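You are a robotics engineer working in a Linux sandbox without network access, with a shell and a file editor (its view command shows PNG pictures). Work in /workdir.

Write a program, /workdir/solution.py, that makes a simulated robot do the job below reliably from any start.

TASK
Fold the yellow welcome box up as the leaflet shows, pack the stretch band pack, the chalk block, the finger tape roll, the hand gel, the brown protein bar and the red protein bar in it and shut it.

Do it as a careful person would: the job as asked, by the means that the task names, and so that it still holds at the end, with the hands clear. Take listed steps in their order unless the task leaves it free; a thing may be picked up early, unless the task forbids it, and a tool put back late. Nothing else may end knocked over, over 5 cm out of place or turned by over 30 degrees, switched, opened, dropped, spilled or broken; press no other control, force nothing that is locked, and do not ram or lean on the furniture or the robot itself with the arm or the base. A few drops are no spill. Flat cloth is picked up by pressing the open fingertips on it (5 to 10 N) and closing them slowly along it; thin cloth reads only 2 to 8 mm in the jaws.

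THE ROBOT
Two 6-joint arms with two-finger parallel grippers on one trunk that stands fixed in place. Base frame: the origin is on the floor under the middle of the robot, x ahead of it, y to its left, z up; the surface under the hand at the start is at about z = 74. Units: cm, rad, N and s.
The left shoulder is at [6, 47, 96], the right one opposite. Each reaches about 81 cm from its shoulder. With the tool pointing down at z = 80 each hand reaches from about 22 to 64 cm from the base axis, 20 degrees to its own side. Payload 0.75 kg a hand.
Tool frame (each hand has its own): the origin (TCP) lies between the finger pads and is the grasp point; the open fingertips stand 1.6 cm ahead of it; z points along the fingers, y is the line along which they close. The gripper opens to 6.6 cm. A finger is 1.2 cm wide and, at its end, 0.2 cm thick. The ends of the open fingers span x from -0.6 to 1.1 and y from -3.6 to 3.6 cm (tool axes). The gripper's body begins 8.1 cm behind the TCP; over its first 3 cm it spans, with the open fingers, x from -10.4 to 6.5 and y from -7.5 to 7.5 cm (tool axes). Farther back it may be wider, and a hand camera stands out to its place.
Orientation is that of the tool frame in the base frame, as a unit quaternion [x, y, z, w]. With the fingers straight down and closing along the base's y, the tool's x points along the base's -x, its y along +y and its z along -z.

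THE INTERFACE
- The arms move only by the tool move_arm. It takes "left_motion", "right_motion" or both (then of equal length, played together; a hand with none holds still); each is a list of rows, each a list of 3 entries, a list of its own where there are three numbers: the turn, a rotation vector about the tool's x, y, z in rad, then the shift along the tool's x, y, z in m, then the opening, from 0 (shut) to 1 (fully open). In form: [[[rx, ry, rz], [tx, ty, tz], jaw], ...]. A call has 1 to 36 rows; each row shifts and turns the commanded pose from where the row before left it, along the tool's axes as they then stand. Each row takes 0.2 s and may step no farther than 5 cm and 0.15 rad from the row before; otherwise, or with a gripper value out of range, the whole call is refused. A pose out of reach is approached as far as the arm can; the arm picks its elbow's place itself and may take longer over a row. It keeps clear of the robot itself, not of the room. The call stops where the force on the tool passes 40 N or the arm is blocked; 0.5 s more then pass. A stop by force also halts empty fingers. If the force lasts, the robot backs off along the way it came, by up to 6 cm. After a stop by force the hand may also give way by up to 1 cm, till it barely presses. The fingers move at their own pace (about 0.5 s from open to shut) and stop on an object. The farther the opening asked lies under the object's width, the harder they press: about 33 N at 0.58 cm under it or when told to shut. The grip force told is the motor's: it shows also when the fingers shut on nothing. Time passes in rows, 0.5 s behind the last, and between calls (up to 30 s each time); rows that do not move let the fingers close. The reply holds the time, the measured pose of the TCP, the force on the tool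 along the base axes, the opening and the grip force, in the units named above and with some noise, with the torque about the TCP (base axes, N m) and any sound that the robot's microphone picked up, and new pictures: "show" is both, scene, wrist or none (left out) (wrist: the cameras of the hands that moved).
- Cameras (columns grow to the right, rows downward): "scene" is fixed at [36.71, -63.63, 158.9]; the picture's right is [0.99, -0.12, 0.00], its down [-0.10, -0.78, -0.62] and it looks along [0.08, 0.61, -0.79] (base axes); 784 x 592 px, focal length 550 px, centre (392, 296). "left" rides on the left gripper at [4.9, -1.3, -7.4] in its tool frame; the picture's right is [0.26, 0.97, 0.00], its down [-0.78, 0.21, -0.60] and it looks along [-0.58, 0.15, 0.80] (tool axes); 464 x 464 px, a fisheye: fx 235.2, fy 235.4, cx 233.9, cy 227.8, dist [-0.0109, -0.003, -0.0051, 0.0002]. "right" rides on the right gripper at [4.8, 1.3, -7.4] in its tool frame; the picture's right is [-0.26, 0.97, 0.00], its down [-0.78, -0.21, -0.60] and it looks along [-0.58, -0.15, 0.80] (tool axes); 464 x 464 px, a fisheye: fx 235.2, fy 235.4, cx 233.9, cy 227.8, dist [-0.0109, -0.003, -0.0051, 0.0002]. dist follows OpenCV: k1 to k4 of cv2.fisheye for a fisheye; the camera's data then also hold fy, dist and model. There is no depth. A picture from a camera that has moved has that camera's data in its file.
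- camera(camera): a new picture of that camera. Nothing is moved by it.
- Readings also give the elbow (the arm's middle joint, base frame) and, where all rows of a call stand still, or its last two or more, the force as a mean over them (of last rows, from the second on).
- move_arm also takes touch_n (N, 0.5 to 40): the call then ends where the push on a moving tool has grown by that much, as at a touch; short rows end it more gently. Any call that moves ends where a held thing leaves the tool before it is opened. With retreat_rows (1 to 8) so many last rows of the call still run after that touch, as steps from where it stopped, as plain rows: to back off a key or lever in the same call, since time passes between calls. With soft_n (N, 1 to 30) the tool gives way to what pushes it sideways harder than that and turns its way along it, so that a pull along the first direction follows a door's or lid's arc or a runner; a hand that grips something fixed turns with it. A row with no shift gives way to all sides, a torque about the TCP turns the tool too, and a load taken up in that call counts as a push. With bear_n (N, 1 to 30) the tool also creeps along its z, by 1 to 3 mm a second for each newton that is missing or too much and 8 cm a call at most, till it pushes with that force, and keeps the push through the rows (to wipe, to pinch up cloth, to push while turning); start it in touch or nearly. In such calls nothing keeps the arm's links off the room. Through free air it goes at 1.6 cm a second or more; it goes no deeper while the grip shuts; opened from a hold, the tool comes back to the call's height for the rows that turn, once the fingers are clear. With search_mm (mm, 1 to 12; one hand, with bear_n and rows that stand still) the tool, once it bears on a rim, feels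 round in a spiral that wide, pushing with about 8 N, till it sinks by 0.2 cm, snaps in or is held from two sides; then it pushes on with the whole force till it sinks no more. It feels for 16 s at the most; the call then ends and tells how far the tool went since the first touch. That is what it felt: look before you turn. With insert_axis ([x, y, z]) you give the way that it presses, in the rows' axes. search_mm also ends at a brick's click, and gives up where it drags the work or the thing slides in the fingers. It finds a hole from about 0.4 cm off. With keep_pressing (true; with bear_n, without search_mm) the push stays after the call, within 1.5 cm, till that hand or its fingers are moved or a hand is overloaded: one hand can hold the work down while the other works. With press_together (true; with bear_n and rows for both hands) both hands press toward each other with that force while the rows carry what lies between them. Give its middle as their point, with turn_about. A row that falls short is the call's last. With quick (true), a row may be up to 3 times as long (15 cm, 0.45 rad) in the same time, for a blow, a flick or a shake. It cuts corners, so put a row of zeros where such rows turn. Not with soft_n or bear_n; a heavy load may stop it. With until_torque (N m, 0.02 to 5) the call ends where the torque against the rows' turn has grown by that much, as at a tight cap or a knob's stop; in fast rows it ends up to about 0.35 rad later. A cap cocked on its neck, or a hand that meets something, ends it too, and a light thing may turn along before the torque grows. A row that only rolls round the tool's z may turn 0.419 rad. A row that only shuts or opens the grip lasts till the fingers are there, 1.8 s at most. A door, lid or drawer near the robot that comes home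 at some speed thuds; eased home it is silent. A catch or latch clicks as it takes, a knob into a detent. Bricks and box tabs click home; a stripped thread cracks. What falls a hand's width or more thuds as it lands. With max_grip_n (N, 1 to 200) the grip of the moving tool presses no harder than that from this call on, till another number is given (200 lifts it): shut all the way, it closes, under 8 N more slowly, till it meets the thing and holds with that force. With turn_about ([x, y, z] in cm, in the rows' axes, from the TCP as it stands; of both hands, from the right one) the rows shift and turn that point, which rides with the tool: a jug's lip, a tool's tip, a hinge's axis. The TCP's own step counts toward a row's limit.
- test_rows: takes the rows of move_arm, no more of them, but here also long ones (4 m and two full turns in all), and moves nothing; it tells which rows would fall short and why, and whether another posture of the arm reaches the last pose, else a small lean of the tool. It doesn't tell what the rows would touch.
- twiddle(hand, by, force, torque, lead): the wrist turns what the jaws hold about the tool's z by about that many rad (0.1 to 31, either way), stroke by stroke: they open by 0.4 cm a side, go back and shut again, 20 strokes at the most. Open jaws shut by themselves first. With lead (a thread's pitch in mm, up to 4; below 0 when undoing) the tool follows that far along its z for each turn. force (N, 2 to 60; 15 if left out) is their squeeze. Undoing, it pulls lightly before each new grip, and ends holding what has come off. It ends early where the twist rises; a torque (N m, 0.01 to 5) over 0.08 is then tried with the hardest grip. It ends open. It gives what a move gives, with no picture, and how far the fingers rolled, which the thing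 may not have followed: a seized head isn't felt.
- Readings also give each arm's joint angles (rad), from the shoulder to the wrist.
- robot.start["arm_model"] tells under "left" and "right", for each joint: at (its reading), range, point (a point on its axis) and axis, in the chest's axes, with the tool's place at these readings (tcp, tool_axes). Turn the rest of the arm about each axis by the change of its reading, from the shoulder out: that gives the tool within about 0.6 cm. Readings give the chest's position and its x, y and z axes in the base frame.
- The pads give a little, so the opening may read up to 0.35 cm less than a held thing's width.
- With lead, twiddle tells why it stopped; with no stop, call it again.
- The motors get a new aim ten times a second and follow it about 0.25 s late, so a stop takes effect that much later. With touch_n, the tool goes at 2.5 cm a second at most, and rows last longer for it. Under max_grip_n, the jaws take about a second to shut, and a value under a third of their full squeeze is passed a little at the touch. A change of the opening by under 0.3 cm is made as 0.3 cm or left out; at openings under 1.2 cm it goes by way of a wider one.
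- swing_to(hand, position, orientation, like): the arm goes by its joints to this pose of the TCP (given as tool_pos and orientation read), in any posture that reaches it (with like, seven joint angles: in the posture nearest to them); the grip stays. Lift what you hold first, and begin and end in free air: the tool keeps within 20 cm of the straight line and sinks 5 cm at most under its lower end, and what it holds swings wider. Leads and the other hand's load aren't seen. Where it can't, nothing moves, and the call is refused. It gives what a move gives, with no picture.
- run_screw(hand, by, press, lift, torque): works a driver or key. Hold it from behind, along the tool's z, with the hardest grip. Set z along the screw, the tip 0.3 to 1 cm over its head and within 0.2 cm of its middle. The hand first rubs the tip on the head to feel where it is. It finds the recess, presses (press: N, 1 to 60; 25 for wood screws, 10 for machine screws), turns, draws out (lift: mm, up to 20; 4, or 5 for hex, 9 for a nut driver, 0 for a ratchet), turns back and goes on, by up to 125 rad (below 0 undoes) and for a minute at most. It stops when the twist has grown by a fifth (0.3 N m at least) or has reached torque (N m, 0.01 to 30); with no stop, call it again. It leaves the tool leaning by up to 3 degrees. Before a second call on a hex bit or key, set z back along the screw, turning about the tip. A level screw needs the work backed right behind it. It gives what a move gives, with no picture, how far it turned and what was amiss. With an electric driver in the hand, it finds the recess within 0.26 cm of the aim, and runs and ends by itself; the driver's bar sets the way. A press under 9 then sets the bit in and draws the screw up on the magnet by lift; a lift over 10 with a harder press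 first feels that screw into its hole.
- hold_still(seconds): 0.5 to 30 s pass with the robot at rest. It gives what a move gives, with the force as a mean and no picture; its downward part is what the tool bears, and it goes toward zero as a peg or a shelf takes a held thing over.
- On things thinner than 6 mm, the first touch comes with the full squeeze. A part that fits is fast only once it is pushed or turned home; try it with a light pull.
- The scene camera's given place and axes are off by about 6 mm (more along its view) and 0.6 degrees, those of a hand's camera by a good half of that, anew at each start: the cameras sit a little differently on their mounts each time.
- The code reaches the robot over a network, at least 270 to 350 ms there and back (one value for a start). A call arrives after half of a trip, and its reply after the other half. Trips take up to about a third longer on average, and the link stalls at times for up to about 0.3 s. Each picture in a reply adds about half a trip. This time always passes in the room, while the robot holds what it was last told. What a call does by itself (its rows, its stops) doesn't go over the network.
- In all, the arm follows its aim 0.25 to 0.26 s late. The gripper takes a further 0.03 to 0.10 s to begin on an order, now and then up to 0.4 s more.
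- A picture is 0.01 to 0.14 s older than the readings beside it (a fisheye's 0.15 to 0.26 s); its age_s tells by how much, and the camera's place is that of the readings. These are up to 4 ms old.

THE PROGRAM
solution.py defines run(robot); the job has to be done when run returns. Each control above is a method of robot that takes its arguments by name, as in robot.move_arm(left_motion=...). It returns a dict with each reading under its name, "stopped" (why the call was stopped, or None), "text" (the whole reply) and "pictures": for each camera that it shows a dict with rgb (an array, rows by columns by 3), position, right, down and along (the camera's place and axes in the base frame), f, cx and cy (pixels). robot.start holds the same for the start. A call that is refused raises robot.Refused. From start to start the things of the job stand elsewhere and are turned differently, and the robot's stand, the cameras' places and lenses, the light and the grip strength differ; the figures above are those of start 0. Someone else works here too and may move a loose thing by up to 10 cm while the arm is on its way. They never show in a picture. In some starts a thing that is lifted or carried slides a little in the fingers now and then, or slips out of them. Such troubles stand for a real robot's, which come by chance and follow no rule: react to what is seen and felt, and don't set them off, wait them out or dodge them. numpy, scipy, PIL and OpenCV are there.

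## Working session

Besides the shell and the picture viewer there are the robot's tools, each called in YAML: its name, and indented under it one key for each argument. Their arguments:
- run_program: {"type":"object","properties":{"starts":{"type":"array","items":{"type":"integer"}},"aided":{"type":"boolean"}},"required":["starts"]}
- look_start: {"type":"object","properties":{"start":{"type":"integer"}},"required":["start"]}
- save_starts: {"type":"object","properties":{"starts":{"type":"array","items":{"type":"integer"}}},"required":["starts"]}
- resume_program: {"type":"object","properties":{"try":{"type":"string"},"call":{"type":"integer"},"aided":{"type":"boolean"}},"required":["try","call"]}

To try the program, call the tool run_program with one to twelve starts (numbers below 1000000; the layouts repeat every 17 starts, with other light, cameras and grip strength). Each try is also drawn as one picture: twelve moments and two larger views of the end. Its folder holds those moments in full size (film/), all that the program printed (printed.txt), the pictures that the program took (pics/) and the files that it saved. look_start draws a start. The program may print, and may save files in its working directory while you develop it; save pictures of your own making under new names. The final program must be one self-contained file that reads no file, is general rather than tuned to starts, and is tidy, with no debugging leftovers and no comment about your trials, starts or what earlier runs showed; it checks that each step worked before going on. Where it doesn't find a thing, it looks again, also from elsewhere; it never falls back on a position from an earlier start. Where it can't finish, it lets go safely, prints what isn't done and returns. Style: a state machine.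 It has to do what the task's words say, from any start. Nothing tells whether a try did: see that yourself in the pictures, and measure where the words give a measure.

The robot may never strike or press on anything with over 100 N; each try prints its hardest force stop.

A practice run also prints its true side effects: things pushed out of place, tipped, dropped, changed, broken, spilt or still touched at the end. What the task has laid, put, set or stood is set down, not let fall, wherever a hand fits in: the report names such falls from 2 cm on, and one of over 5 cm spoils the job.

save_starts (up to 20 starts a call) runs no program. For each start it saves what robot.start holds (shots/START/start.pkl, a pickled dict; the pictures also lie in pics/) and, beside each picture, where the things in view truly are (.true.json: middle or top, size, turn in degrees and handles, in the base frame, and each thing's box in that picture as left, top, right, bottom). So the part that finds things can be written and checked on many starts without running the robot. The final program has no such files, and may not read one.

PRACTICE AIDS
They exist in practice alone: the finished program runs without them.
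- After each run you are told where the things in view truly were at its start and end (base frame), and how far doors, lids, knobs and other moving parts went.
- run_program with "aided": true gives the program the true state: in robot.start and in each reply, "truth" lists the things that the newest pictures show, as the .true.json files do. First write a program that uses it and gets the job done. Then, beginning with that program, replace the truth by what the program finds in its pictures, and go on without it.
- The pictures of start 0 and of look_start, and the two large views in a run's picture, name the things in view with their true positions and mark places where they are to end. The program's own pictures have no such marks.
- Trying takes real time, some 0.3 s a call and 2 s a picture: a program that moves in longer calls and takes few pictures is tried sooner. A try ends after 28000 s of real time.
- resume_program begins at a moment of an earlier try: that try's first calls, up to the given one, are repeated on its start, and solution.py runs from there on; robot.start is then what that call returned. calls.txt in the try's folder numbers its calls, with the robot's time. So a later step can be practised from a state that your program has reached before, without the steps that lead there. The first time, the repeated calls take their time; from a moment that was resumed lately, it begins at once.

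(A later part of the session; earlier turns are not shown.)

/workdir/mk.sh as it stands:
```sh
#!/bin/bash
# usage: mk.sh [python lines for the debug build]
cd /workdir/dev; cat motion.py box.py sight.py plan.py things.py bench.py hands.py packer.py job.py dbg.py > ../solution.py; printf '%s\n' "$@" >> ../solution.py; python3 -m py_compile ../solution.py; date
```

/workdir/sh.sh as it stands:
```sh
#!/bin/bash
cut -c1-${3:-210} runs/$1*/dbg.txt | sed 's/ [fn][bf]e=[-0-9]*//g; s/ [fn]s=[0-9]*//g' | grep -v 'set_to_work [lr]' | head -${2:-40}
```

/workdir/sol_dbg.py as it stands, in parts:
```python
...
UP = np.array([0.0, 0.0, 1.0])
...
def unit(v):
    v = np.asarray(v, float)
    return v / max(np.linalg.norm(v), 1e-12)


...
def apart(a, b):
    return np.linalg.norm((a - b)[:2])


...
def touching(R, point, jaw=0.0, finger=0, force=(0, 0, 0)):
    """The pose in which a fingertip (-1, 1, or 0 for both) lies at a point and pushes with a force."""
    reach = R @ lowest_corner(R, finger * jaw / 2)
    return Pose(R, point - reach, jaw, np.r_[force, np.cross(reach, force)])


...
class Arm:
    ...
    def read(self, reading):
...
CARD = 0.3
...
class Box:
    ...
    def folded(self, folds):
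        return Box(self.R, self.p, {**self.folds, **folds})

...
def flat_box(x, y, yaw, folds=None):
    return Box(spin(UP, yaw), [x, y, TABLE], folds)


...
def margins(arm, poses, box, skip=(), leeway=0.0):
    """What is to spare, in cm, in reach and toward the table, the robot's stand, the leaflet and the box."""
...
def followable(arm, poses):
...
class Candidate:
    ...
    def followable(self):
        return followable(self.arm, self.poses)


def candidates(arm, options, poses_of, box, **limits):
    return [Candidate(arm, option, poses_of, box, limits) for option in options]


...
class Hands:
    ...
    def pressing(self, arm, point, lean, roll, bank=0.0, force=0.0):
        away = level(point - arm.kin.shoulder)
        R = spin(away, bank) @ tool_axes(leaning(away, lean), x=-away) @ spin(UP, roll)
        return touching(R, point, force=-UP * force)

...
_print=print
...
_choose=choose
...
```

```bash
cd /workdir && cat dev/packer.py && cat dev/dbg.py
```

```text
LOOKOUTS = ((-6, 25), (9, 25), (0, 2), (-10, 12), (15, 12), (0, 33), (19, 24), (16, 0), (-14, 0))


class Packer(Folder):
    """Finding the things, and carrying them into the box."""

    def __init__(self, robot):
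        super().__init__(robot)
        self.overviews, self.first_places, self.last_held, self.waiting = {}, {}, {}, {}
        self.packed = []
        self.set_down = None

    def seen_again(self, view, thing, lying, misfit):
        return next((seen for seen in patches(view, thing, lying.p[2], misfit) if apart(seen.p, lying.p) < 2.0), None)

    def supports(self, point):
        """The heights at which a thing may lie flat at this place, the lowest first."""
        u, v, _ = self.box.own(point)
        return [TABLE] if abs(u) > 10.6 or abs(v) > 8.6 else [TABLE + CARD, TABLE + CARD + LAYER]

    def lookouts(self):
        """Where to look for a thing, in the box's axes: in front of the box, around and in it, and on the way to the strips."""
        yield from LOOKOUTS
        for (_, first, _), part in product(self.bench.strips, (0.6, 1.1)):
            yield tuple(self.box.own(first)[:2] * part)

    def overview(self, spot):
        if spot not in self.overviews:
            self.overviews[spot] = self.view_down(self.nearer(self.box(*spot)), self.box(*spot), 17)
        return self.overviews[spot]

    def seek(self, thing):
        """Look for a thing, first where it was left; closer pictures must agree.

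        One that has been handled may have fallen askew, and then looks less like itself."""
        handled = thing in self.last_held
        left_at = self.last_held[thing] if handled else self.waiting.get(thing)
        spots = [] if left_at is None else [tuple(self.box.own(left_at)[:2])]
        for spot in (*spots, *self.lookouts()):
            close = handled and spot in spots
            with suppress(OutOfReach):
                for rough in patches(self.overview(spot), thing, TABLE + handled, 4.5 if close else 2.0 + handled)[:2]:
                    if close and apart(rough.p, left_at) > 14:
                        continue
                    lying, views = (self.range_on if handled else self.look_closer)(self.nearer(rough.p), thing, rough)
                    if lying:
                        return lying, [*views, *self.overviews.values()]
        raise Setback(f'the {thing.name} is not to be seen')

    def view_over(self, arm, point):
        return self.view_down(arm, point * [1, 1, 0] + UP * TABLE - level(point - arm.kin.shoulder) * 4, 15)

    def look_closer(self, arm, thing, rough):
        for aside in (0, 4, -4):
            view = self.view_over(arm, rough.p + self.box.R[:, 1] * aside)
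            lying = self.seen_again(view, thing, rough, 1.2)
            if lying:
                return lying, [view]
        return None, []

    def range_on(self, arm, thing, rough):
        """Where a thing lies and how high, from two pictures."""
        middle = rough.p - self.box.R[:, 1] * 4 * (len(self.supports(rough.p)) > 1)
        views = [self.view_over(arm, middle + self.box.R[:, 0] * aside) for aside in (5, -5)]
        pairs = [pair for floor in TABLE + np.arange(-0.4, 5, 0.2)
                 for pair in product(*[patches(view, thing, floor, 5.0) for view in views])
                 if max(apart(seen.p, rough.p) for seen in pair) < 3.5]
        pair = min(pairs, key=lambda pair: apart(pair[0].p, pair[1].p) + (pair[0].misfit + pair[1].misfit) / 10, default=None)
        if pair is None or apart(pair[0].p, pair[1].p) > 1.0:
            return None, views
        lying = min(pair, key=lambda seen: seen.misfit)._replace(p=(pair[0].p + pair[1].p) / 2)
        for floor in self.supports(lying.p):
            if abs(lying.p[2] - floor) < 0.7 or lying.p[2] < floor < TABLE + 1:
                return lying._replace(p=np.r_[lying.p[:2], floor]), views
        return lying, views

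    def room_beside(self, box, lying, thing):
        """How wide the gap is between a box and a thing outside it, and the way from the thing to the box."""
        middle = box.own(lying.p)
        way = box.R @ np.r_[middle[:2].clip([-10.8, -8.8], [10.8, 8.8]) - middle[:2], 0]
        half = np.abs(unit(way) @ spin(UP, lying.heading))[:2] @ thing.size[:2] / 2
        return np.linalg.norm(way) - half, unit(way)

    def make_room(self, thing, lying):
        """Slide the box away from a thing that lies too close to it, or back if it is far from its place."""
        home = flat_box(*self.bench.packing_place, self.box.folds)
        goal = self.box if self.lies_near(self.bench.packing_place, 6.5) else home
        gap, way = self.room_beside(goal, lying, thing)
        if self.supports(lying.p) == [TABLE] and gap < 3.2:
            aside = goal.p + way * (4.5 - gap) - home.p
            goal = flat_box(*(home.p + unit(aside) * min(np.linalg.norm(aside), 5.5))[:2], goal.yaw, goal.folds)
        if apart(goal.p, self.box.p) < 1.2:
            return False
        self.haul(goal)
        self.overviews.clear()
        return True

    def free_spot(self, thing, lying, first, last):
        """The first place between two points where the table is bare and no other thing waits."""
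        along, (length, width, _) = unit(last - first), thing.size
        outline = np.array([along * u * length + np.cross(UP, along) * v * width for u, v in product((-0.5, 0, 0.5), (-0.6, 0.6))])
        room = Room([self.overview(tuple(self.box.own(first + (last - first) / 5)[:2].round()))], self.box, thing, lying)
        for way in np.arange(length / 2, apart(first, last) - length / 2, 0.25):
            spot = first + along * way
            taken = any(apart(spot, p) < (length + other.size[0]) / 2 + 2.1 for other, p in self.waiting.items())
            if not taken and room.clearance(room.low, spot + outline).min() > 0:
                return Lying(spot, np.degrees(np.arctan2(along[1], along[0])))
        raise OutOfReach('a strip is full')

    def put_aside(self, thing, lying, views):
        """Take a thing to the nearer arm's strip, or to the other if that one has no room or its arm no grasp."""
        for name, first, last in sorted(self.bench.strips, key=lambda strip: strip[0] != self.nearer(lying.p).name):
            arm = getattr(self, name)
            try:
                goal = self.free_spot(thing, lying, first, last)
                grasp = self.choose_grasp(arm, thing, lying, views, goal)
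            except OutOfReach:
                continue
            self.carry(arm, thing, lying, grasp, goal)
            seen, _ = self.look_closer(arm, thing, goal)
            if seen is None:
                raise Setback(f'the {thing.name} does not lie where it was put')
            self.first_places[thing], self.waiting[thing] = seen, seen.p
            del self.last_held[thing]
            return
        raise Setback(f'there is no place for the {thing.name} to wait')

    def carry_poses(self, thing, lying, goal, turn, flip, lean, righting, play, shift):
        """The poses at which a thing is taken and let go: at a goal on the table, or else at its place in the box."""
        return [grasp_pose(lying, turn, lean, min(thing.size[1] + play, FULL_OPENING), shift),
                grasp_pose(goal or slot_in(self.box, thing), flip, lean - righting, thing.size[1] + 0.6, shift)]

    def choose_grasp(self, arm, thing, lying, views, goal=None):
        room, poses = Room(views, self.box, thing, lying), partial(self.carry_poses, thing, lying, goal)

        def dislike(turn, flip, lean, righting, play, shift):
            pick = poses(turn, flip, lean, righting, play, shift)[0]
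            roll = 1 + level(pick.R[:, 0]) @ level(pick.p - arm.kin.shoulder)
            body = balls(arm, [pick])[0]
            fingers, hand = room.for_fingers(body[:FINGER_BALL_COUNT]), body[FINGER_BALL_COUNT:][:6]
            sunk = np.minimum(-room.for_hand(hand), TABLE + 9 - hand[:, 2] + hand[:, 3])
            lengthwise = abs(np.sin(np.radians(turn))) * (lying.misfit > 1.5)
            return (abs(lean - 10) / 40 + roll / 3 + (roll > 1.6) / 2 + flip / 360 - play * 1.4 + abs(shift) / 2.5 + 2 * lengthwise
                    + righting / 30 - min(*fingers, 0.5) / 2 - min(*fingers[:2], 0) * 2 + max(*sunk, 0) / 2)
        shifts = np.array([0, -0.2, 0.2, -0.39, 0.39]) * thing.size[0] if thing.symmetry == 180 else [0]
        options = product(range(0, 360, thing.symmetry), (0, 180), range(-30, 36, 5), (0, 12, 22) if goal else (0,), (1.5, 0.8), shifts)
        leeway = max(0, -self.bench.elbow_room(np.r_[lying.p[:2], TABLE, 4][None]))
        return choose(dislike, candidates(arm, options, poses, self.box, leeway=leeway))

    def carry(self, arm, thing, lying, grasp, goal=None):
        def poses():
            return self.carry_poses(thing, lying, goal, *grasp)
        self.first_places.setdefault(thing, lying)
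        self.travel(arm, above(poses()[0], self.box))
        seen = self.still_there(arm, thing, lying)
        if seen.misfit < lying.misfit * 2 + 1:
            twist = (seen.heading - lying.heading + thing.symmetry / 2) % thing.symmetry - thing.symmetry / 2
            lying = Lying(seen.p, lying.heading + twist * (thing.symmetry >= 90), lying.misfit)
        pick, put = poses()
        self.pick_up(arm, thing, lying, pick)
        if abs(arm.opening - thing.size[1]) > 0.6 or lying.p[2] not in self.supports(lying.p):
            self.lay_flat(arm, thing, min(lying.p[2] - self.supports(lying.p)[0], 2.5))
            raise Setback(f'the {thing.name} lay askew')
        self.travel(arm, above(put, self.box)._replace(jaw=0.0))
        view = self.view(arm)
        if abs(arm.opening - thing.size[1]) > 0.8:
            raise Setback(f'the {thing.name} has slipped out of the jaws')
        if goal is None:
            self.locate(view)
        put = poses()[1]
        self.set_down = (arm, thing, put._replace(p=put.p - self.slide(arm, view, thing, pick, lying)))
        self.put_down()

    def still_there(self, arm, thing, lying):
        seen = self.seen_again(self.view(arm), thing, lying, max(lying.misfit * 2 + 3, 5.0 * (thing in self.last_held)))
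        if seen is None:
            raise Setback(f'the {thing.name} has moved')
        return seen

    def pick_up(self, arm, thing, lying, pose):
        self.hover(arm, pose)
        self.still_there(arm, thing, lying)
        self.last_held.setdefault(thing, pose.p)
        for stage in (raised(pose, 0.7), pose):
            self.go(arm, stage, step=0.9)
            if arm.held_up > 0.65:
                raise Setback(f'a finger does not get down beside the {thing.name}')
        self.go(arm, Pose(jaw=0.0), rest=3, max_grip_n=thing.squeeze)
        self.set_down = (arm, thing, pose)
        if not thing.size[2] - 0.6 < arm.opening < thing.size[1] + 1.0:
            raise Setback(f'the jaws miss the {thing.name}')

    def lay_flat(self, arm, thing, hang):
        """Put a thing that hangs askew in the jaws back where it first lay; if it is held on edge, the hand tilts to tip it over."""
        on_edge = arm.opening < thing.size[1] - 0.6

        def poses(turn, bank):
            R, p, jaw, _ = grasp_pose(self.first_places[thing], turn, 0, FULL_OPENING)
            R = spin(R[:, 0], bank) @ R
            return [Pose(R, p + UP * (1.5 * on_edge + hang / 2) + level(R[:, 2]) * thing.size[1] / 2 * on_edge, jaw)]
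        option = choose(lambda *option: (poses(*option)[0].R[:, 0] - poses(*option)[0].R[:, 2]) @ (U + V) / 2,
                        candidates(arm, product((0, 180), (-42, 42) if on_edge else (0,)), poses, self.box))
        pose = poses(*option)[0]._replace(jaw=0.0)
        self.go(arm, raised(above(Pose(*arm.aim, 0.0), self.box), hang))
        self.travel(arm, raised(above(pose, self.box), hang))
        self.set_down = (arm, thing, pose)
        self.put_down(FULL_OPENING)

    def slide(self, arm, view, thing, pick, lying):
        """How far a held thing has slid along the jaws."""
        held = arm.p + arm.R @ ((lying.p - pick.p) @ pick.R)
        along = level(arm.R[:, 0])
        for seen in patches(view, thing, held[2], 0.8)[:1]:
            if 0.8 < np.linalg.norm(seen.p - held) < 3:
                return along * ((seen.p - held) @ along)
        return np.zeros(3)

    def hover(self, arm, pose):
        self.go(arm, above(pose, self.box), above(pose, self.box, 0.4))
        self.rig.settle(arm)

    def put_down(self, play=0.7):
        """Set what the jaws hold down at the place meant for it, and let go."""
        arm, thing, pose = self.set_down
        pose = pose._replace(jaw=0.0)
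        if arm.opening > 1 and np.linalg.norm(arm.p - pose.p) > 1:
            if apart(arm.p, pose.p) > 4 or arm.lost:
                self.travel(arm, above(pose, self.box))
            self.hover(arm, pose)
            self.go(arm, pose, step=0.9)
        self.set_down, self.last_held[thing] = None, arm.p
        self.rig.go(arm, Pose(jaw=min(arm.opening + play, FULL_OPENING)), rest=1)
        self.rig.go(arm, above(Pose(*arm.aim), self.box), Pose(jaw=FULL_OPENING), step=2, max_grip_n=200)

    def is_packed(self, arm, thing):
        """Whether a thing lies at its place, and clear of where the lid's wings come down."""
        slot = slot_in(self.box, thing)
        for look in (partial(self.view, arm), partial(self.view_over, self.left, slot.p - self.box.R[:, 1] * 4)):
            for seen in patches(look(), thing, slot.p[2], 1.5):
                u, v, _ = (seen.p - slot.p) @ self.box.R
                if abs(u) < 1.3 and abs(v) < 1.8 and abs(thing.slot[0] + u) + thing.size[1] / 2 < 9.5:
                    return True
        return False

import pickle, copy, traceback, time
np.set_printoptions(precision=2, suppress=True, linewidth=200)
LOG=[]; TRUTH={}; MARKS={}; BASE=[0]; DBG={}; OUT=[]; COUNT=[0]
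_print=print
def log(*a,end='\n'): OUT.append(' '.join(str(np.round(x,2) if isinstance(x,float) else x) for x in a)+end)
def print(*a):
    import sys
    e=sys.exc_info()[1]
    log('!!',N(),*a); _print(N(),*a)
    if isinstance(e,(ValueError,cv2.error)): log(traceback.format_exc()); _print('EXC',traceback.format_exc()[-600:])
def short(n): return n.replace('yellow welcome box','').strip().replace('right ','near ').replace('left ','far ').replace('wall top','rim').replace(' wall','').replace('lid flap','tuck').replace('lid ','')
def N(): return '#%d'%(BASE[0]+COUNT[0])
class Counted:
    def __init__(s,r): s.r=r; s.start=r.start; s.Refused=r.Refused
    def __getattr__(s,k):
        f=getattr(s.r,k)
        def call(**kw):
            if SHOW[0] and k=='move_arm': kw['show']='scene' if SHOW[0]=='scene' and 'show' not in kw else 'both'
            COUNT[0]+=1; reply=f(**kw)
            if 'truth' in reply: TRUTH.update({short(t['name']):t for t in reply['truth']})
            return reply
        return call
SHOW=[False]; JOB=[None]
_take=Rig.take
def _t(self,reply):
    r=_take(self,reply); h=JOB[0].hands
    LOG.append(dict(reply,n=BASE[0]+COUNT[0],box=(h.box.R,h.box.p,dict(h.box.folds)),aim={a.name:a.aim for a in self.arms},cal={a.name:(a.offset,a.camera_shift,a.camera_turn,a.table_tint) for a in self.arms}))
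    if reply['stopped']: print('STOP',reply['stopped'][:130])
    for l in reply['text'].split('\n'):
        if 'heard' in l: log(N(),l[-110:])
        if 'out of reach' in l: print(l[-110:])
    return r
Rig.take=_t
_move=Rig.move
def _m(self,ways,**o):
    r=_move(self,ways,**o)
    who=[f.name for f in traceback.extract_stack() if f.name not in('_m','go','move','<module>')][-1]
    if who not in('travel','picture','lift','settle','hover','_tr'):
        log(N(),who,*['%s d %s F %s op %.2f'%(a.name[0],a.p-a.aim[1],np.round(a.force),a.opening) for a in ways],tru() if SHOW[0] else '')
    return r
Rig.move=_m
def tru():
    t={short(t['name']):t for t in JOB[0].hands.rig.reply.get('truth',[])}; b=t.get('')
    return 'T %s %s'%(b and '%.1f %.1f %.0f/%d'%(*b['centre'][:2],(b['yaw']+360)%360-180,b['tilt']),' '.join('%s=%.0f'%(''.join(w[0] for w in k.split()) if ' ' in k else k,v['now']) for k,v in sorted(t.items()) if 'now' in v and abs(v['now'])>0.7))
_fit=fit_outline
def fit_outline(*a,**k):
    r=_fit(*a,**k); DBG.setdefault('q',[]).append(round(r[1],2)); return r
_locate=Hands.locate
def _l(s,view,folds=(),shapes=({},)):
    DBG['q']=[]
    try: return _locate(s,view,folds,shapes)
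    finally: b=s.box; log(N(),'  V',b.p[:2],'%.1f'%b.yaw,'q',*DBG['q'],{k:round(b.folds[k]) for k in list(folds)+['inner']*(len(shapes)>1)},tru())
Hands.locate=_l
_lsq=least_squares
def least_squares(*a,**k):
    r=_lsq(*a,**k); DBG['cal']=r.cost; return r
_cal=Hands.calibrate
def _c(s):
    DBG['q']=[]
    try: _cal(s)
    finally: log(N(),'cal',DBG.get('cal'),*DBG['q'],s.box.p,s.box.yaw,tru())
Hands.calibrate=_c
_choose=choose
def choose(dislike,*groups):
    t0=time.process_time(); v=_choose(dislike,*groups); k=0; sp=[]
    for g in groups:
        n=len(g[0].option); sp+=[c.spare for c in g if list(c.option)==v[k:k+n]][:1]; k+=n
    who=traceback.extract_stack()[-2].name
    if who not in('view_down',): log(N(),'  choose',who,v,np.array(sp),'%.1fs'%(time.process_time()-t0))
    return v
def _show(tag,thing,r):
    t=TRUTH.get(thing.name)
    log(N(),'  '+tag,thing.name[:6],r and (np.round(r.p,1).tolist(),round(r.heading),round(float(r.misfit),1)),'T',t and (t['centre'],t['yaw'],t.get('tilt')))
_again=Packer.seen_again
def _li(s,view,thing,lying,misfit):
    r=_again(s,view,thing,lying,misfit); _show('I',thing,r); return r
Packer.seen_again=_li
_range=Packer.range_on
def _ra(s,arm,thing,rough):
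    r=_range(s,arm,thing,rough); _show('S',thing,r[0]); return r
Packer.range_on=_ra
_isp=Packer.is_packed
def _ip(s,arm,thing):
    r=_isp(s,arm,thing); t=TRUTH.get(thing.name); b=TRUTH.get('')
    if t and b: log(N(),'  P',thing.name[:6],r,'off',np.round((np.array(t['centre'])-b['centre'])@spin(UP,b['yaw']+180)-[*thing.slot[:2],0],1),'yaw',(t['yaw']-b['yaw'])%180,'tilt',t.get('tilt'))
    return r
Packer.is_packed=_ip
DROPS={}
_travel=Hands.travel
def _tr(s,arm,pose):
    who=traceback.extract_stack()[-2].name
    if who=='carry' and s.set_down and DROPS.get(s.set_down[1].name[:3]):
        v=DROPS[s.set_down[1].name[:3]].pop(0); rows=arm.rows
        def cut(way,step,turn):
            out=[]
            for p in way:
                (R0,p0)=arm.aim; n=1+int(np.linalg.norm(p.p-p0)/1.0); w=rotvec(R0.T@p.R)
                for t in np.arange(1,n+1)/n:
                    q=Pose(R0@rot(w*t),p0+(p.p-p0)*t,0.0)
                    if q.p[2]>TABLE+9.5 and ((q.p-s.box.p)@s.box.R)[1]<v:
                        out+=rows([q],step,turn); arm.jaw=6.6; return out+rows([Pose(p=q.p+unit(p.p-p0)*1.5)],step,turn)+rows([Pose()],step,turn)
                out+=rows([p],step,turn)
            return out
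        arm.rows=cut
        try: _travel(s,arm,pose)
        except Setback: pass
        finally: del arm.rows
        raise Setback('DROPPED at v=%.1f'%v)
    return _travel(s,arm,pose)
Hands.travel=_tr
def mark(job,name):
    h=job.hands; k=name; i=1
    while k in MARKS: i+=1; k='%s%d'%(name,i)
    MARKS[k]=copy.deepcopy(dict(call=BASE[0]+COUNT[0],truth=TRUTH,box=(h.box.R,h.box.p,dict(h.box.folds)),holder=h.holder and h.holder.name,clicks=h.rig.clicks,
        bench=BENCHES.index(h.bench),waiting={t.name:p for t,p in h.waiting.items()},firsts={t.name:tuple(l) for t,l in h.first_places.items()},ease=h.ease,placed=h.placed,packed=[t.name for t in h.packed],state=name,job={k:v for k,v in job.__dict__.items() if k not in('robot','hands','left','right','state','unsure')},
        arms=[({k:v for k,v in a.__dict__.items() if k not in('kin','bench')},a.kin.__dict__) for a in h.rig.arms]))
    log('== MARK',k,N(),'t=%.0f'%h.rig.reply.get('time_s',0))
def restore(robot,m):
    job=object.__new__(Job); h=job.hands=object.__new__(Packer); g=h.rig=object.__new__(Rig); job.robot=g.robot=robot; g.reply=robot.start; arms=[]
    for d,k in m['arms']:
        a=object.__new__(Arm); a.__dict__.update(d); a.kin=object.__new__(Kinematics); a.kin.__dict__.update(k); arms.append(a)
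    g.arms=tuple(arms); g.left,g.right=h.left,h.right=job.left,job.right=arms; h.box=Box(*m['box']); TRUTH.update(m['truth']); BASE[0]=m['call']
    h.holder=m['holder'] and getattr(h,m['holder']); g.clicks=m['clicks']; h.ease=m['ease']; h.placed=m.get('placed'); h.packed=[t for t in THINGS if t.name in m['packed']]; h.overviews={}; h.set_down=None; h.last_held={}
    by={t.name:t for t in THINGS}; h.first_places={by[n]:Lying(*l) for n,l in m.get('firsts',{}).items()}; h.waiting={by[n]:p for n,p in m.get('waiting',{}).items()}; h.take_bench(BENCHES[m.get('bench',0)])
    job.__dict__.update(m['job']); job.unsure=None; job.peaks.setdefault('front',100); job.state=getattr(job,{'crease_rim':'raise_front'}.get(m['state'],m['state'])); JOB[0]=job
    return job
def resume(robot,run,name): return restore(robot,pickle.load(open('/workdir/runs/%s/marks.pkl'%run,'rb'))[name])
def _wrap(name):
    f=getattr(Job,name)
    def g(self):
        if self.state.__name__==name:
            mark(self,name); SHOW[0]=name in SHOW_IN
            if name==STOP_AT: return None
        return f(self)
    g.__name__=name; setattr(Job,name,g)
for _n in [n for n,f in Job.__dict__.items() if callable(f) and n not in('__init__','run','let_go','recover','crease','go_to_station') and f.__code__.co_argcount==1]: _wrap(_n)
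RESUME=None; STOP_AT=None; SHOW_IN=(); SCRIPT=None
def run(robot):
    robot=Counted(robot)
    try:
        if RESUME: job=resume(robot,*RESUME)
        else:
            TRUTH.update({short(t['name']):t for t in robot.start.get('truth',[])}); job=JOB[0]=Job(robot)
        SCRIPT(job) if SCRIPT else job.run()
    finally:
        pickle.dump([robot.start]+LOG,open('log.pkl','wb')); pickle.dump(MARKS,open('marks.pkl','wb')); open('dbg.txt','w').write(''.join(OUT))
```

```bash
cd /workdir && ls runs | tail -8 && ./sh.sh 118 400 200 | tail -25 && cat t_aside.py && cat feas8.py && sed -n 1,130p dev/box.py
```

```text
111_start179
112_start6
113_start6
114_start6
115_start6
116_start6
117_start6
118_start6
#159 put_down l d [-0.07 -0.23  0.18] F [-12.   4.   4.] op 4.54 
#160 put_down l d [ 0.14 -0.12  0.17] F [-4.  1.  2.] op 5.23 
#161 put_down l d [-0.1  -0.03 -0.27] F [ 8. -4. -3.] op 6.60 
#163   I stretc ([69.4, 35.5, 74.0], 43, 0.3) T ([69.4, 35.3, 75.0], 44.0, 0)
== MARK clear_bench6 #163 t=354
== MARK crease_sides #163 t=354
#163   choose drag [10, -30] [2.84] 0.0s
#165   V [ 27.73 -27.65] -50.9 q 1.0 {} T 27.8 -27.5 -50/0 
#166 drag r d [-0.16  0.25  0.28] F [-3. -2.  2.] op 0.00 
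#167 drag r d [-0.09  0.27  0.25] F [-2. -0. 13.] op 0.00 
#168 drag r d [0.03 0.22 0.23] F [-8. -8. 13.] op 0.00 
#169 drag r d [-0.18  0.05 -0.24] F [ 5.  3. -3.] op 0.00 
#171   V [ 40.51 -15.57] -50.2 q 0.98 {} T 40.4 -15.1 -49/0 
#171   choose drag [40, -30] [2.15] 0.0s
!! #172 crease_sides: a place is out of reach
#177   V [ 40.59 -15.51] -50.3 q 1.0 {} T 40.4 -15.1 -49/0 
== MARK crease_sides2 #177 t=388
#177   choose drag [40, -30] [2.13] 0.0s
!! #179 crease_sides: a place is out of reach
#184   V [ 40.62 -15.54] -50.4 q 1.0 {} T 40.4 -15.1 -49/0 
== MARK crease_sides3 #184 t=407
#184   choose drag [40, -30] [2.08] 0.0s
!! #186 crease_sides: a place is out of reach
== MARK give_up #188 t=417
!! #188 Not done: the box is not folded up; the stretch band pack is not packed; the chalk block is not packed; the finger tape roll is not packed; the hand gel is not packed; the brown protein bar is
import pickle,sys
exec(open('sol_dbg.py').read())
class Dummy:
    start={}
    class Refused(Exception): pass
run=sys.argv[1]; job=resume(Dummy(),run,sys.argv[2]); h=job.hands
L={r.get('n',0):r for r in pickle.load(open(f'runs/{run}/log.pkl','rb'))}
def vw(n,arm):
    arm.read(L[n]); return arm.view(L[n]['pictures'][arm.name])
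import pickle,sys,time,numpy as np
exec(open('sol_dbg.py').read())
class Dummy:
    start={}
    class Refused(Exception): pass
B=ACROSS_CORNER
def tab(p): return B.own(np.asarray(p))
def rect(P,x0,x1,y0,y1): return np.hypot(np.maximum(x0-P[:,0],P[:,0]-x1).clip(0),np.maximum(y0-P[:,1],P[:,1]-y1).clip(0))
def clear(box):
    pts=np.vstack([EDGES[n][0]@R.T+t for n,(R,t) in box.frames.items()]); P=tab(pts); hi=pts[pts[:,2]>76]
    return np.array([rect(P,34.7,38.3,38.9,65).min(),min(rect(P,42.6,48.4,43.3,60).min(),rect(P,50,63,38.3,62).min()),np.hypot((67.2+0.208*(P[:,1]+13.9)-P[:,0]).clip(0),(-12-P[:,1]).clip(0)).min(),hi[:,0].min()-18 if len(hi) else 99]).round(1)
class Result(Exception): pass
def ch(dislike,*groups):
    try: v=_choose(dislike,*groups)
    except Setback: raise Result('none')
    k=0; team=[]
    for g in groups:
        n=len(g[0].option); team+=[c for c in g if list(c.option)==v[k:k+n]][:1]; k+=n
    w=team[0]; p=w.poses[0]; tip=min([p.p+p.R@lowest_corner(p.R,y*p.jaw/2) for y in(-1,1)],key=lambda t:t[2])
    gap=[gap_between(team[0].body,team[1].body)-1.5] if len(team)>1 else []
    raise Result(np.round([c.spare for c in team]+gap,1),'cost %.2f'%dislike(*v),v,'tipX %.1f'%tab(tip)[0],'hold',JOB[0].hands.box.own(team[-1].poses[0].p)[:2].round(),margins(w.arm,w.poses,w.box,**w.limits).round(1))
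choose=ch
STEPS={'far side':('crease_sides',lambda h,a:h.fold_flap(a,'far side',[3,5,0],'base',153)),
 'near side':('crease_sides2',lambda h,a:h.fold_flap(a,'near side',[3,5,0],'base',153)),
 'far back ear':('turn_ears',lambda h,a:h.turn_ear(a,'far back ear',150)),'near back ear':('turn_ears2',lambda h,a:h.turn_ear(a,'near back ear',150)),
 'far front ear':('turn_ears3',lambda h,a:h.turn_ear(a,'far front ear',150)),'near front ear':('turn_ears4',lambda h,a:h.turn_ear(a,'near front ear',150)),
 'front':('raise_front',lambda h,a:h.fold_flap(a,'front',[0,2,-2],'base',100,slant=20)),'roll':('roll_front',lambda h,a:h.roll_front(a)),
 'tuck':('crease_lid_flaps',lambda h,a:h.fold_flap(a,'tuck',[3,5,1],'lid',112,hold=32)),
 'far wing':('crease_lid_flaps2',lambda h,a:h.fold_flap(a,'far wing',[-1.8,0],'lid',155,hold=28)),
 'near wing':('crease_lid_flaps3',lambda h,a:h.fold_flap(a,'near wing',[1.8,0],'lid',156,hold=28)),
 'back':('raise_back',lambda h,a:h.raise_back(a))}
def one(step,arm,place,extra={}):
    h=resume(Dummy(),'110_start156',STEPS[step][0]).hands; h.take_bench(B); h.box=flat_box(*place,h.box.folds).folded(extra)
    try: STEPS[step][1](h,getattr(h,arm))
    except Result as r: _print(step.ljust(14),arm[0],place,clear(h.box),*r.args,flush=True)
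if __name__=='__main__':
    for s in STEPS: one(s,*B.stations['front' if s=='roll' else s])
    one('near front ear','left',(36.8,-11.3,-25)); one('near front ear','left',(35.4,-12.7,-30)); one('far front ear','right',(36.8,-11.3,-25)); one('front','left',(35.4,-12.7,-30)); one('roll','left',(35.4,-12.7,-30))


CARD = 0.3
U, V = np.array([1.0, 0.0, 0.0]), np.array([0.0, 1.0, 0.0])


class Panel:
    """A convex piece of the blank, in the flat blank's axes; its hinge runs through pivot, and it lies toward out."""

    def __init__(self, parent, pivot, out, outline):
        self.parent = parent
        self.pivot = np.array([*pivot, CARD / 2])
        self.out = np.array([*out, 0.0])
        self.axis = np.cross(self.out, UP)
        outline = np.array(outline, float)
        self.outline = outline if cv2.contourArea(outline.astype(np.float32), True) > 0 else outline[::-1]
        along = np.roll(self.outline, -1, 0) - self.outline
        self.normals = along[:, ::-1] * [1, -1] / np.linalg.norm(along, axis=1)[:, None]
        self.offsets = (self.normals * self.outline).sum(1)
        self.width = ((self.outline - pivot) @ np.array(out)).max()

    def covers(self, uv):
        return (uv @ self.normals.T <= self.offsets).all(-1)


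def lay_out_blank():
    def strip(half, v0, v1, taper=0.0):
        return [(-half, v0), (half, v0), (half - taper, v1), (taper - half, v1)]

    panels = {'base': Panel(None, (0, 0), (0, 1), strip(10.65, -8.65, 8.65)),
              'front': Panel('base', (0, 8.65), (0, 1), strip(10.8, 8.65, 14.15)),
              'rim': Panel('front', (0, 14.15), (0, 1), strip(10.3, 14.15, 14.81)),
              'inner': Panel('rim', (0, 14.81), (0, 1), strip(10.3, 14.81, 20.15)),
              'back': Panel('base', (0, -8.65), (0, -1), strip(10.8, -8.65, -14.16)),
              'lid': Panel('back', (0, -14.16), (0, -1), strip(10.21, -14.16, -30.48)),
              'tuck': Panel('lid', (0, -30.48), (0, -1), strip(9.7, -30.48, -35.1, 1.0))}
    for side, s in (('near', -1), ('far', 1)):
        flip = np.array([s, 1])
        panels[side + ' side'] = Panel('base', (s * 10.65, 0), (s, 0),
                                       np.array([(10.65, -8.31), (16.15, -8.31), (16.15, 8.31), (10.65, 8.31)]) * flip)
        panels[side + ' wing'] = Panel('lid', (s * 10.21, -22.3), (s, 0), np.array(
            [(10.21, -14.7), (12.05, -15.4), (13.1, -16.6), (14.05, -18.15), (14.88, -20.2), (14.88, -27.9), (10.21, -29.9)]) * flip)
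        panels[side + ' tab'] = Panel('inner', (s * 6.0, 20.15), (0, 1),
                                      np.array([(4.2, 20.15), (7.7, 20.15), (7.5, 20.45), (4.4, 20.45)]) * flip)
        for end, t in (('front', 1), ('back', -1)):
            panels[f'{side} {end} ear'] = Panel(side + ' side', (s * 13.4, t * 8.31), (0, t), np.array(
                [(11.0, 8.31), (16.0, 8.31), (16.0, 12.1), (15.12, 14.3), (11.0, 14.3)]) * [s, t])
    return panels


PANELS = lay_out_blank()


def carried_by(name):
    return [name] + [n for key, panel in PANELS.items() if panel.parent == name for n in carried_by(key)]


def sample_edges(spacing=0.5):
    """Points along every panel's outline: {name: (points, outward normals, whether the edge is a crease)}."""
    samples = {}
    for name, panel in PANELS.items():
        points, normals = [], []
        for a, b, normal in zip(panel.outline, np.roll(panel.outline, -1, 0), panel.normals):
            n = int(np.linalg.norm(b - a) / spacing)
            points += [a + (b - a) * (k + 0.5) / n for k in range(n)]
            normals += [normal] * n
        points, normals = np.array(points), np.array(normals)
        joined = [other for key, other in PANELS.items() if key == panel.parent or other.parent == name]
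        crease = np.any([other.covers(points + normals * 0.02) for other in joined], 0)
        samples[name] = (np.c_[points, np.full(len(points), CARD / 2)], np.c_[normals, np.zeros(len(points))], crease)
    return samples


EDGES = sample_edges()
EDGE_OWNERS = np.array([name for name, (points, _, _) in EDGES.items() for _ in points])


class Box:
    """The box's pose (origin under the middle of its floor, v toward its front) and its folds in degrees."""

    def __init__(self, R, p, folds=None):
        self.R, self.p = np.array(R, float), np.array(p, float)
        self.folds = MappingProxyType({name: 0.0 for name in PANELS} if folds is None else dict(folds))

    def __call__(self, u, v=None, z=0.0):
        return self.p + self.R @ (u if v is None else np.array([u, v, z], float))

    def folded(self, folds):
        return Box(self.R, self.p, {**self.folds, **folds})

    def around(self):
        """The box a little to each side of its place."""
        return [Box(self.R, self(u, v), self.folds) for u, v in ((0, 3), (0, -3), (3, 0), (-3, 0))]

    @property
    def yaw(self):
        return np.degrees(np.arctan2(self.R[1, 0], self.R[0, 0]))

    @cached_property
    def frames(self):
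        """For each panel the turn and shift that take it from the flat blank to where it is."""
        frames = {}
        for name, panel in PANELS.items():
            R, t = frames.get(panel.parent, (self.R, self.p))
            r = spin(panel.axis, self.folds[name])
            frames[name] = (R @ r, R @ (panel.pivot - r @ panel.pivot) + t)
        return frames

    @cached_property
    def heights(self):
        return {name: (PANELS[name].outline @ R[2, :2]).max() + t[2] for name, (R, t) in self.frames.items()}

    def own(self, point):
        return (point - self.p) @ self.R

    @property
    def top(self):
        """The height that a hand has to pass over while it stays on one side of a raised lid."""
        lid = carried_by('back') if self.folds['back'] > 35 and self.folds['lid'] < 45 else ()
        return max(height for name, height in self.heights.items() if name not in lid)

    def depth(self, eye, rays):
        """How far along each ray the first panel lies."""
        nearest = np.full(len(rays), np.inf)
        for name, (R, t) in self.frames.items():
            start, way = (eye - t) @ R, rays @ R
            far = (CARD / 2 - start[2]) / np.where(np.abs(way[:, 2]) < 1e-6, 1e-6, way[:, 2])
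            hit = (far > 0) & PANELS[name].covers(start[:2] + way[:, :2] * far[:, None])
            nearest = np.where(hit, np.minimum(nearest, far), nearest)
        return nearest
```

```bash
cd /workdir && cat dev/motion.py
```

```text
from collections import namedtuple
from contextlib import suppress
from functools import cached_property, partial
from itertools import combinations, product
from types import MappingProxyType

import numpy as np
import cv2
from scipy.optimize import least_squares
from scipy.spatial.transform import Rotation

UP = np.array([0.0, 0.0, 1.0])
TABLE = 74.0
STAND_FRONT, STAND_TOP = 19.5, 83.8
FULL_OPENING = 6.6


class Setback(Exception):
    """A step did not go as planned and may be tried again."""


class OutOfReach(Setback):
    """No posture of the arm does what is asked."""


def unit(v):
    v = np.asarray(v, float)
    return v / max(np.linalg.norm(v), 1e-12)


def level(v):
    return unit([v[0], v[1], 0.0])


def apart(a, b):
    return np.linalg.norm((a - b)[:2])


def rot(v):
    return cv2.Rodrigues(np.asarray(v, float))[0]


def rotvec(R):
    return Rotation.from_matrix(R).as_rotvec()


def spin(axis, degrees):
    return rot(unit(axis) * np.radians(degrees))


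def leaning(toward, degrees):
    """Direction that points down, leant by so many degrees toward a level direction."""
    a = np.radians(degrees)
    return level(toward) * np.sin(a) - UP * np.cos(a)


def tool_axes(z, x=None, y=None):
    """Tool orientation with the fingers along z and its x (or y) axis as near as may be to the one given."""
    z = unit(z)
    if x is None:
        x = np.cross(y, z)
    x = unit(x - z * np.dot(x, z))
    return np.stack([x, np.cross(z, x), z], 1)


Pose = namedtuple('Pose', 'R p jaw load', defaults=(None, None, None, np.zeros(6)))


def lowest_corner(R, y=0.0):
    """The lowest point of a fingertip's end, in the tool's axes."""
    return np.array([0.42 - 0.52 * np.clip(R[2, 0] / 0.1, -1, 1), y, 1.6])


def touching(R, point, jaw=0.0, finger=0, force=(0, 0, 0)):
    """The pose in which a fingertip (-1, 1, or 0 for both) lies at a point and pushes with a force."""
    reach = R @ lowest_corner(R, finger * jaw / 2)
    return Pose(R, point - reach, jaw, np.r_[force, np.cross(reach, force)])


def raised(pose, height):
    return Pose(pose.R, pose.p + UP * height, pose.jaw)


class Kinematics:
    JOINTS = [0, 1, 3, 4, 5, 6]
    WEIGHT = np.array([1, 1, 1, 20, 20, 20.0])

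    def __init__(self, model, chest):
        j = self.JOINTS
        self.q0 = np.array(model['at'])[j]
        self.limits = np.array(model['range'])[j]
        self.points = np.array(model['point'])[j] + chest
        self.axes = np.array([unit(a) for a in np.array(model['axis'])[j]])
        self.p0 = np.array(model['tcp']) + chest
        self.R0 = Rotation.from_matrix(np.array(model['tool_axes']).T).as_matrix()
        self.shoulder = self.points[1]

    def chain(self, q):
        R, t, axes, points = np.eye(3), np.zeros(3), [], []
        for a, c, dq in zip(self.axes, self.points, q - self.q0):
            axes.append(R @ a)
            points.append(R @ c + t)
            r = rot(a * dq)
            t = R @ (c - r @ c) + t
            R = R @ r
        return R @ self.R0, R @ self.p0 + t, np.array(axes), np.array(points)

    def forward(self, q):
        return self.chain(q)[:2]

    def jacobian(self, q):
        _, p, axes, points = self.chain(q)
        return np.vstack([np.cross(axes, p - points).T, axes.T])

    def inverse(self, R, p, q):
        """Joint angles near q for a tool pose, and how far they miss it."""
        q = np.array(q, float)
        for _ in range(40):
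            R1, p1, axes, points = self.chain(q)
            e = np.r_[p - p1, cv2.Rodrigues(R @ R1.T)[0].ravel()] * self.WEIGHT
            if np.linalg.norm(e) < 2e-3:
                break
            J = np.vstack([np.cross(axes, p1 - points).T, axes.T]) * self.WEIGHT[:, None]
            d = np.linalg.solve(J.T @ J + 0.1 * np.eye(6), J.T @ e)
            q = np.clip(q + d * min(1.0, 0.4 / np.abs(d).max()), self.limits[:, 0], self.limits[:, 1])
        return q, float(np.linalg.norm(e))

    def solve(self, R, p):
        """Joint angles for a tool pose in the usual posture, elbow up and wrist bent down."""
        x, y, _ = p - R[:, 2] * 20 - self.shoulder
        return self.inverse(R, p, [np.arctan2(y, x) * self.axes[0, 2], 0.6, 1.0, 0.0, 1.3, 0.0])


class Arm:
    """One arm. Rows are planned in joint space, so that sag and friction lag can be made up for."""
    FRICTION = np.array([5.4, 12.5, 6.8, 2.5, 1.5, 4.0]) / 1000
    SAG = np.array([0.0, 22.0, 9.0, 0.0, 0.0, 0.0]) / 1000
    STIFFNESS = np.array([70, 285, 165, 40, 60, 15.0]) * 100

    def __init__(self, name, reading):
        self.name = name
        self.kin = Kinematics(reading['arm_model'][name], np.array(reading['chest position']))
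        self.offset = np.zeros(6)
        self.camera_shift, self.camera_turn = np.zeros(3), np.eye(3)
        self.bench = self.table_tint = None
        self.read(reading)
        self.jaw = self.opening
        self.load = np.zeros(6)
        self.sense = np.zeros(6)
        self.bias = np.zeros(6)
        self.q = self.q_now
        self.aim = self.command = (self.R, self.p)
        self.lost = True

    def read(self, reading):
        n = self.name
        self.told = Rotation.from_quat(reading[n + '_orientation']).as_matrix(), np.array(reading[n + '_tool_pos'], float)
        self.opening = reading[n + '_opening']
        self.force = np.array(reading.get(n + '_mean force', reading[n + '_wrist_force']), float)
        joints = np.array(reading[n + '_joint angles'])[Kinematics.JOINTS]
        self.q_now = self.kin.inverse(*self.told, joints)[0] + self.offset
        self.R, self.p = self.kin.forward(self.q_now)

    @property
    def held_up(self):
        """How far the tool is above where it was sent."""
        return self.p[2] - self.aim[1][2]

    def view(self, picture):
        """A picture of this arm's camera, put where the camera truly is."""
        view = View(picture, self.table_tint)
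        R, p = self.told
        view.eye = self.p + self.R @ ((view.eye - p) @ R + self.camera_shift)
        view.R = self.R @ self.camera_turn @ R.T @ view.R
        return view

    def give(self, q, load):
        return self.kin.jacobian(q).T @ load / self.STIFFNESS

    def lead(self, q, p):
        """What has to be added to joint angles q for the arm to come to rest at them, bearing its load."""
        weight = np.ones(6)
        weight[1] = np.linalg.norm((p - self.kin.shoulder)[:2]) / 55
        return weight * (self.FRICTION * self.sense - self.SAG) + self.give(q, self.load) + self.bias - self.offset

    def rebase(self):
        """Take the pose that is read as the one aimed at, with the command left as it is."""
        q_command = self.kin.inverse(*self.command, self.q_now)[0]
        self.bias += q_command - self.q_now - self.lead(self.q_now, self.p)
        self.q, self.aim = self.q_now, (self.R, self.p)

    def relieve(self, most):
        """From the next row on, press with no more than so many newtons where the tool now touches."""
        excess = max(np.linalg.norm(self.force) - most, 0)
        self.bias += self.give(self.q, np.r_[unit(self.force) * excess, 0, 0, 0])

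    def rows(self, way, step, turn):
        """Rows that lead through poses; what a pose leaves open stays as it is."""
        out = []
        for R1, p1, jaw1, load1 in way:
            (R0, p0), jaw0, load0 = self.aim, self.jaw, self.load
            R1 = R0 if R1 is None else R1
            p1 = p0 if p1 is None else np.asarray(p1, float)
            jaw1 = jaw0 if jaw1 is None else jaw1
            w = rotvec(R0.T @ R1)
            n = 1 + int(max(np.linalg.norm(p1 - p0) / step, np.linalg.norm(w) / turn, np.linalg.norm((load1 - load0)[:3]) / 6))
            for t in np.arange(1, n + 1) / n:
                R, p = R0 @ rot(w * t), p0 + (p1 - p0) * t
                q = self.kin.inverse(R, p, self.q)[0]
                self.sense = np.clip(self.sense + (q - self.q) / 0.002, -1, 1)
                self.bias = self.bias * np.exp(-np.linalg.norm(p - self.aim[1]) / 10)
                self.q, self.aim = q, (R, p)
                self.jaw, self.load = jaw0 + (jaw1 - jaw0) * t, load0 + (load1 - load0) * t
                out += self.rows_to(*self.kin.forward(q + self.lead(q, p)))
        return out

    def rows_to(self, R, p):
        Rc, pc = self.command
        w = rotvec(Rc.T @ R)
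        n = int(max(np.linalg.norm(p - pc) / 4.9, np.linalg.norm(w) / 0.145)) + 1
        out = []
        for k in range(n):
            shift = (Rc @ rot(w * k / n)).T @ (p - pc) / n / 100
            out.append([(w / n).tolist(), shift.tolist(), float(np.clip(self.jaw / FULL_OPENING, 0, 1))])
        self.command = (R, p)
        return out


class Rig:
    """Both arms behind one robot interface."""

    def __init__(self, robot):
        self.robot = robot
        self.reply = robot.start
        self.left, self.right = Arm('left', robot.start), Arm('right', robot.start)
        self.arms = (self.left, self.right)
        self.clicks = 0

    def take(self, reply):
        self.reply = reply
        self.clicks += str(reply.get('heard')).count('click')
        for arm in self.arms:
            arm.read(reply)
        return reply

    def swing(self, arm, R, p, q=None):
        """Go to a pose by the joints; after this the commanded pose is known exactly."""
        q = arm.kin.inverse(R, p, arm.q_now if q is None else q)[0] - arm.offset
        R, p = arm.kin.forward(q)
        self.take(self.robot.swing_to(hand=arm.name, position=[float(c) for c in p],
                                      orientation=Rotation.from_matrix(R).as_quat().tolist(),
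                                      like=np.insert(q, 2, 0.0).tolist()))
        arm.command, arm.lost = (R, p), False
        arm.sense = np.sign(q + arm.offset - arm.q)
        arm.rebase()

    def move(self, ways, step=3.5, turn=0.12, rest=0, show=None, **options):
        """Run {arm: waypoints} together. Returns False if the robot stopped the motion."""
        plans = {arm: arm.rows(way, step, turn) for arm, way in ways.items()}
        length = max(len(rows) for rows in plans.values()) + rest
        for arm, rows in plans.items():
            rows += [[[0, 0, 0], [0, 0, 0], rows[-1][2]]] * (length - len(rows))
        for first in range(0, length, 36):
            call = {arm.name + '_motion': rows[first:first + 36] for arm, rows in plans.items()}
            if show and first + 36 >= length:
                call['show'] = show
            reply = self.take(self.robot.move_arm(**call, **options))
            if reply['stopped'] or 'out of reach' in reply['text']:
                for arm in self.arms if 'force' in str(reply['stopped']) else plans:
                    arm.command, arm.lost, arm.load = arm.told, True, np.zeros(6)
                    arm.rebase()
                return False
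        return True

    def go(self, arm, *way, **options):
        return self.move({arm: way}, **options)

    def settle(self, arm, tolerance=0.12, tries=2):
        """Work off what is left of the position error, in free air."""
        R, p = arm.aim
        for _ in range(tries):
            if np.linalg.norm(arm.p - p) < tolerance:
                break
            arm.rebase()
            self.go(arm, Pose(R, p))

    def wait(self, seconds):
        self.take(self.robot.hold_still(seconds=seconds))

    def picture(self, arm):
        self.go(arm, Pose(load=arm.load), show='wrist')
        return self.reply['pictures'][arm.name]
```

```bash
cd /workdir && ./mk.sh && cp solution.py sol_dbg.py && cat > t_drag.py <<'E'
import sys; sys.argv=['','118_start6','crease_sides2']
exec(open('t_aside.py').read())
def test(arm,start,goal,spot,folds):
    start,goal=flat_box(*start).folded(folds),flat_box(*goal).folded(folds)
    shift=goal(*spot)-start(*spot); slip=unit(shift)*min(np.linalg.norm(shift)*(1/0.68-1)+0.15,6)
    track=[start(*spot,CARD)-slip/2,goal(*spot,CARD)+slip/2]
    def poses(lean,roll,k=0): return [h.pressing(arm,track[k],lean,roll)]
    try:
        o=_choose(lambda lean,roll: lean/200-min(0,margins(arm,poses(lean,roll,-1),goal).min()-1),candidates(arm,product(range(10,41,5),(-30,0,30)),poses,start))
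        return o,margins(arm,poses(*o),start).round(1),margins(arm,poses(*o,-1),goal).round(1),followable(arm,[touching(poses(*o)[0].R,t,force=-UP*9) for t in track]),[round(apart(t,arm.kin.shoulder)) for t in track],[round(t[0]) for t in track]
    except Setback: return None,[round(apart(t,arm.kin.shoulder)) for t in track],[round(t[0]) for t in track]
S={'far side':85,'near side':85}; E={**S,'far back ear':88,'near back ear':88}
for a,b,f in (((40.5,-15.5,-50),(41,-15,-31),{}),((41,-15,-31),(41.3,-11.7,-31),S),((41.3,-11.7,-31),(36,-14,-35),E)):
    _print(a,b)
    for spot in ((0,-22),(7,-22),(7,-17),(0,-12),(6,-12),(5,-5)): _print('  r',spot,*test(h.right,a,b,spot,f))
    for spot in ((-2,12),(-6,12),(-5,17),(-5,5)): _print('  l',spot,*test(h.left,a,b,spot,f))
E
python3 t_drag.py
```

```text
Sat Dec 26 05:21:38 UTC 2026
(40.5, -15.5, -50) (41, -15, -31)
  r (0, -22) None [24, 28] [22, 31]
  r (7, -22) None [24, 33] [26, 38]
  r (7, -17) [10, -30] [23.2  3.7  2.1 13.4  inf] [18.1  3.7 12.   5.3  inf] True [29, 36] [30, 40]
  r (0, -12) [10, -30] [19.4  3.7  1.7 19.9  inf] [18.   3.7  7.3 13.7  inf] True [34, 36] [30, 36]
  r (6, -12) [10, -30] [19.7  3.7  5.6 13.6  inf] [15.7  3.7 13.1  7.8  inf] True [34, 40] [34, 41]
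  r (5, -5) [10, -30] [14.8  3.7 10.7 13.5  inf] [11.9  3.7 15.1 11.1  inf] True [41, 45] [39, 43]
  l (-2, 12) [40, -30] [ 2.2  2.6 16.  22.5  inf] [ 6.3  2.6 15.1 28.4  inf] False [69, 63] [49, 45]
  l (-6, 12) [25, -30] [ 1.8  3.4 17.5 25.4  inf] [ 5.5  3.4 13.2 31.   inf] True [65, 60] [47, 41]
  l (-5, 17) [30, -30] [ 1.9  3.1 18.5 23.9  inf] [ 7.6  3.1 15.6 32.1  inf] True [66, 58] [52, 44]
  l (-5, 5) [30, -30] [ 2.3  3.1 13.7 26.   inf] [ 3.6  3.1 11.  28.4  inf] True [66, 64] [42, 39]
(41, -15, -31) (41.3, -11.7, -31)
  r (0, -22) None [27, 30] [30, 30]
  r (7, -22) [10, -30] [21.9  3.7  8.2  4.9  5.8] [20.4  3.7  8.1  8.1  5.8] True [31, 33] [36, 36]
  r (7, -17) [10, -30] [19.2  3.7 10.4  6.1  2.5] [17.4  3.7 10.5  9.3  2.1] True [35, 37] [38, 39]
  r (0, -12) [10, -30] [18.7  3.7  6.3 14.2  4.4] [16.2  3.7  6.6 17.5  3.8] True [35, 39] [35, 35]
  r (6, -12) [10, -30] [16.7  3.7 11.8  8.3  1.9] [14.7  3.7 12.  11.5  2.6] True [38, 41] [40, 40]
  r (5, -5) [10, -30] [12.8  3.7 14.3 11.   2.9] [10.4  3.7 14.5 14.3  3. ] True [44, 47] [43, 43]
  l (-2, 12) [20, 30] [ 0.7  3.5 15.6 25.1  1.7] [ 3.2  3.5 16.  28.3  1.4] True [65, 61] [45, 46]
  l (-6, 12) [15, 30] [ 2.   3.6 12.6 28.1  1.3] [ 4.6  3.6 13.1 31.   0.8] True [61, 57] [42, 42]
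  l (-5, 17) [15, -30] [ 2.6  3.6 18.1 27.2  2.1] [ 4.9  3.6 18.3 30.7  2.6] True [60, 57] [45, 46]
  l (-5, 5) [20, 30] [ 0.5  3.5  9.6 26.2  0.6] [ 3.3  3.5  9.9 29.4  0.2] True [65, 61] [39, 40]
(41.3, -11.7, -31) (36, -14, -35)
  r (0, -22) [10, -30] [22.1  3.7  3.2 13.5  8. ] [28.5  3.7 -2.5 19.1  8. ] False [31, 21] [32, 22]
  r (7, -22) [10, 0] [19.4  3.9 10.5  6.3  5.5] [26.7  3.9  0.4 11.4  6.2] False [34, 24] [38, 27]
  r (7, -17) [10, -30] [16.6  3.7 12.1  8.   5. ] [23.7  3.7  2.1 12.7  6.1] True [38, 28] [40, 30]
  r (0, -12) [10, 0] [15.6  3.9 10.1 15.   2. ] [21.5  3.9  0.8 19.2  3.3] True [40, 31] [37, 28]
  r (6, -12) [20, -30] [16.5  3.5 12.1 10.8  1. ] [23.2  3.5  2.7 15.   3.5] False [42, 33] [42, 32]
  r (5, -5) [10, -30] [ 9.8  3.7 15.9 13.1  1.3] [16.1  3.7  7.2 16.8  0.7] True [48, 39] [44, 36]
  l (-2, 12) [20, 30] [ 2.6  3.5 17.  27.5  1.9] [ 3.3  3.5 10.4 29.3  1.3] True [62, 61] [47, 40]
  l (-6, 12) [10, 0] [ 2.6  3.9 16.3 27.1  2. ] [ 3.3  3.9  9.4 29.4  1.3] True [58, 57] [43, 37]
  l (-5, 17) [10, -30] [ 3.1  3.7 19.8 28.5  3.1] [ 3.8  3.7 13.9 29.6  2.3] True [58, 57] [47, 41]
  l (-5, 5) [15, 30] [ 1.4  3.6 11.5 27.8  1.5] [ 2.   3.6  4.4 30.7  0.9] True [62, 61] [41, 34]
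```

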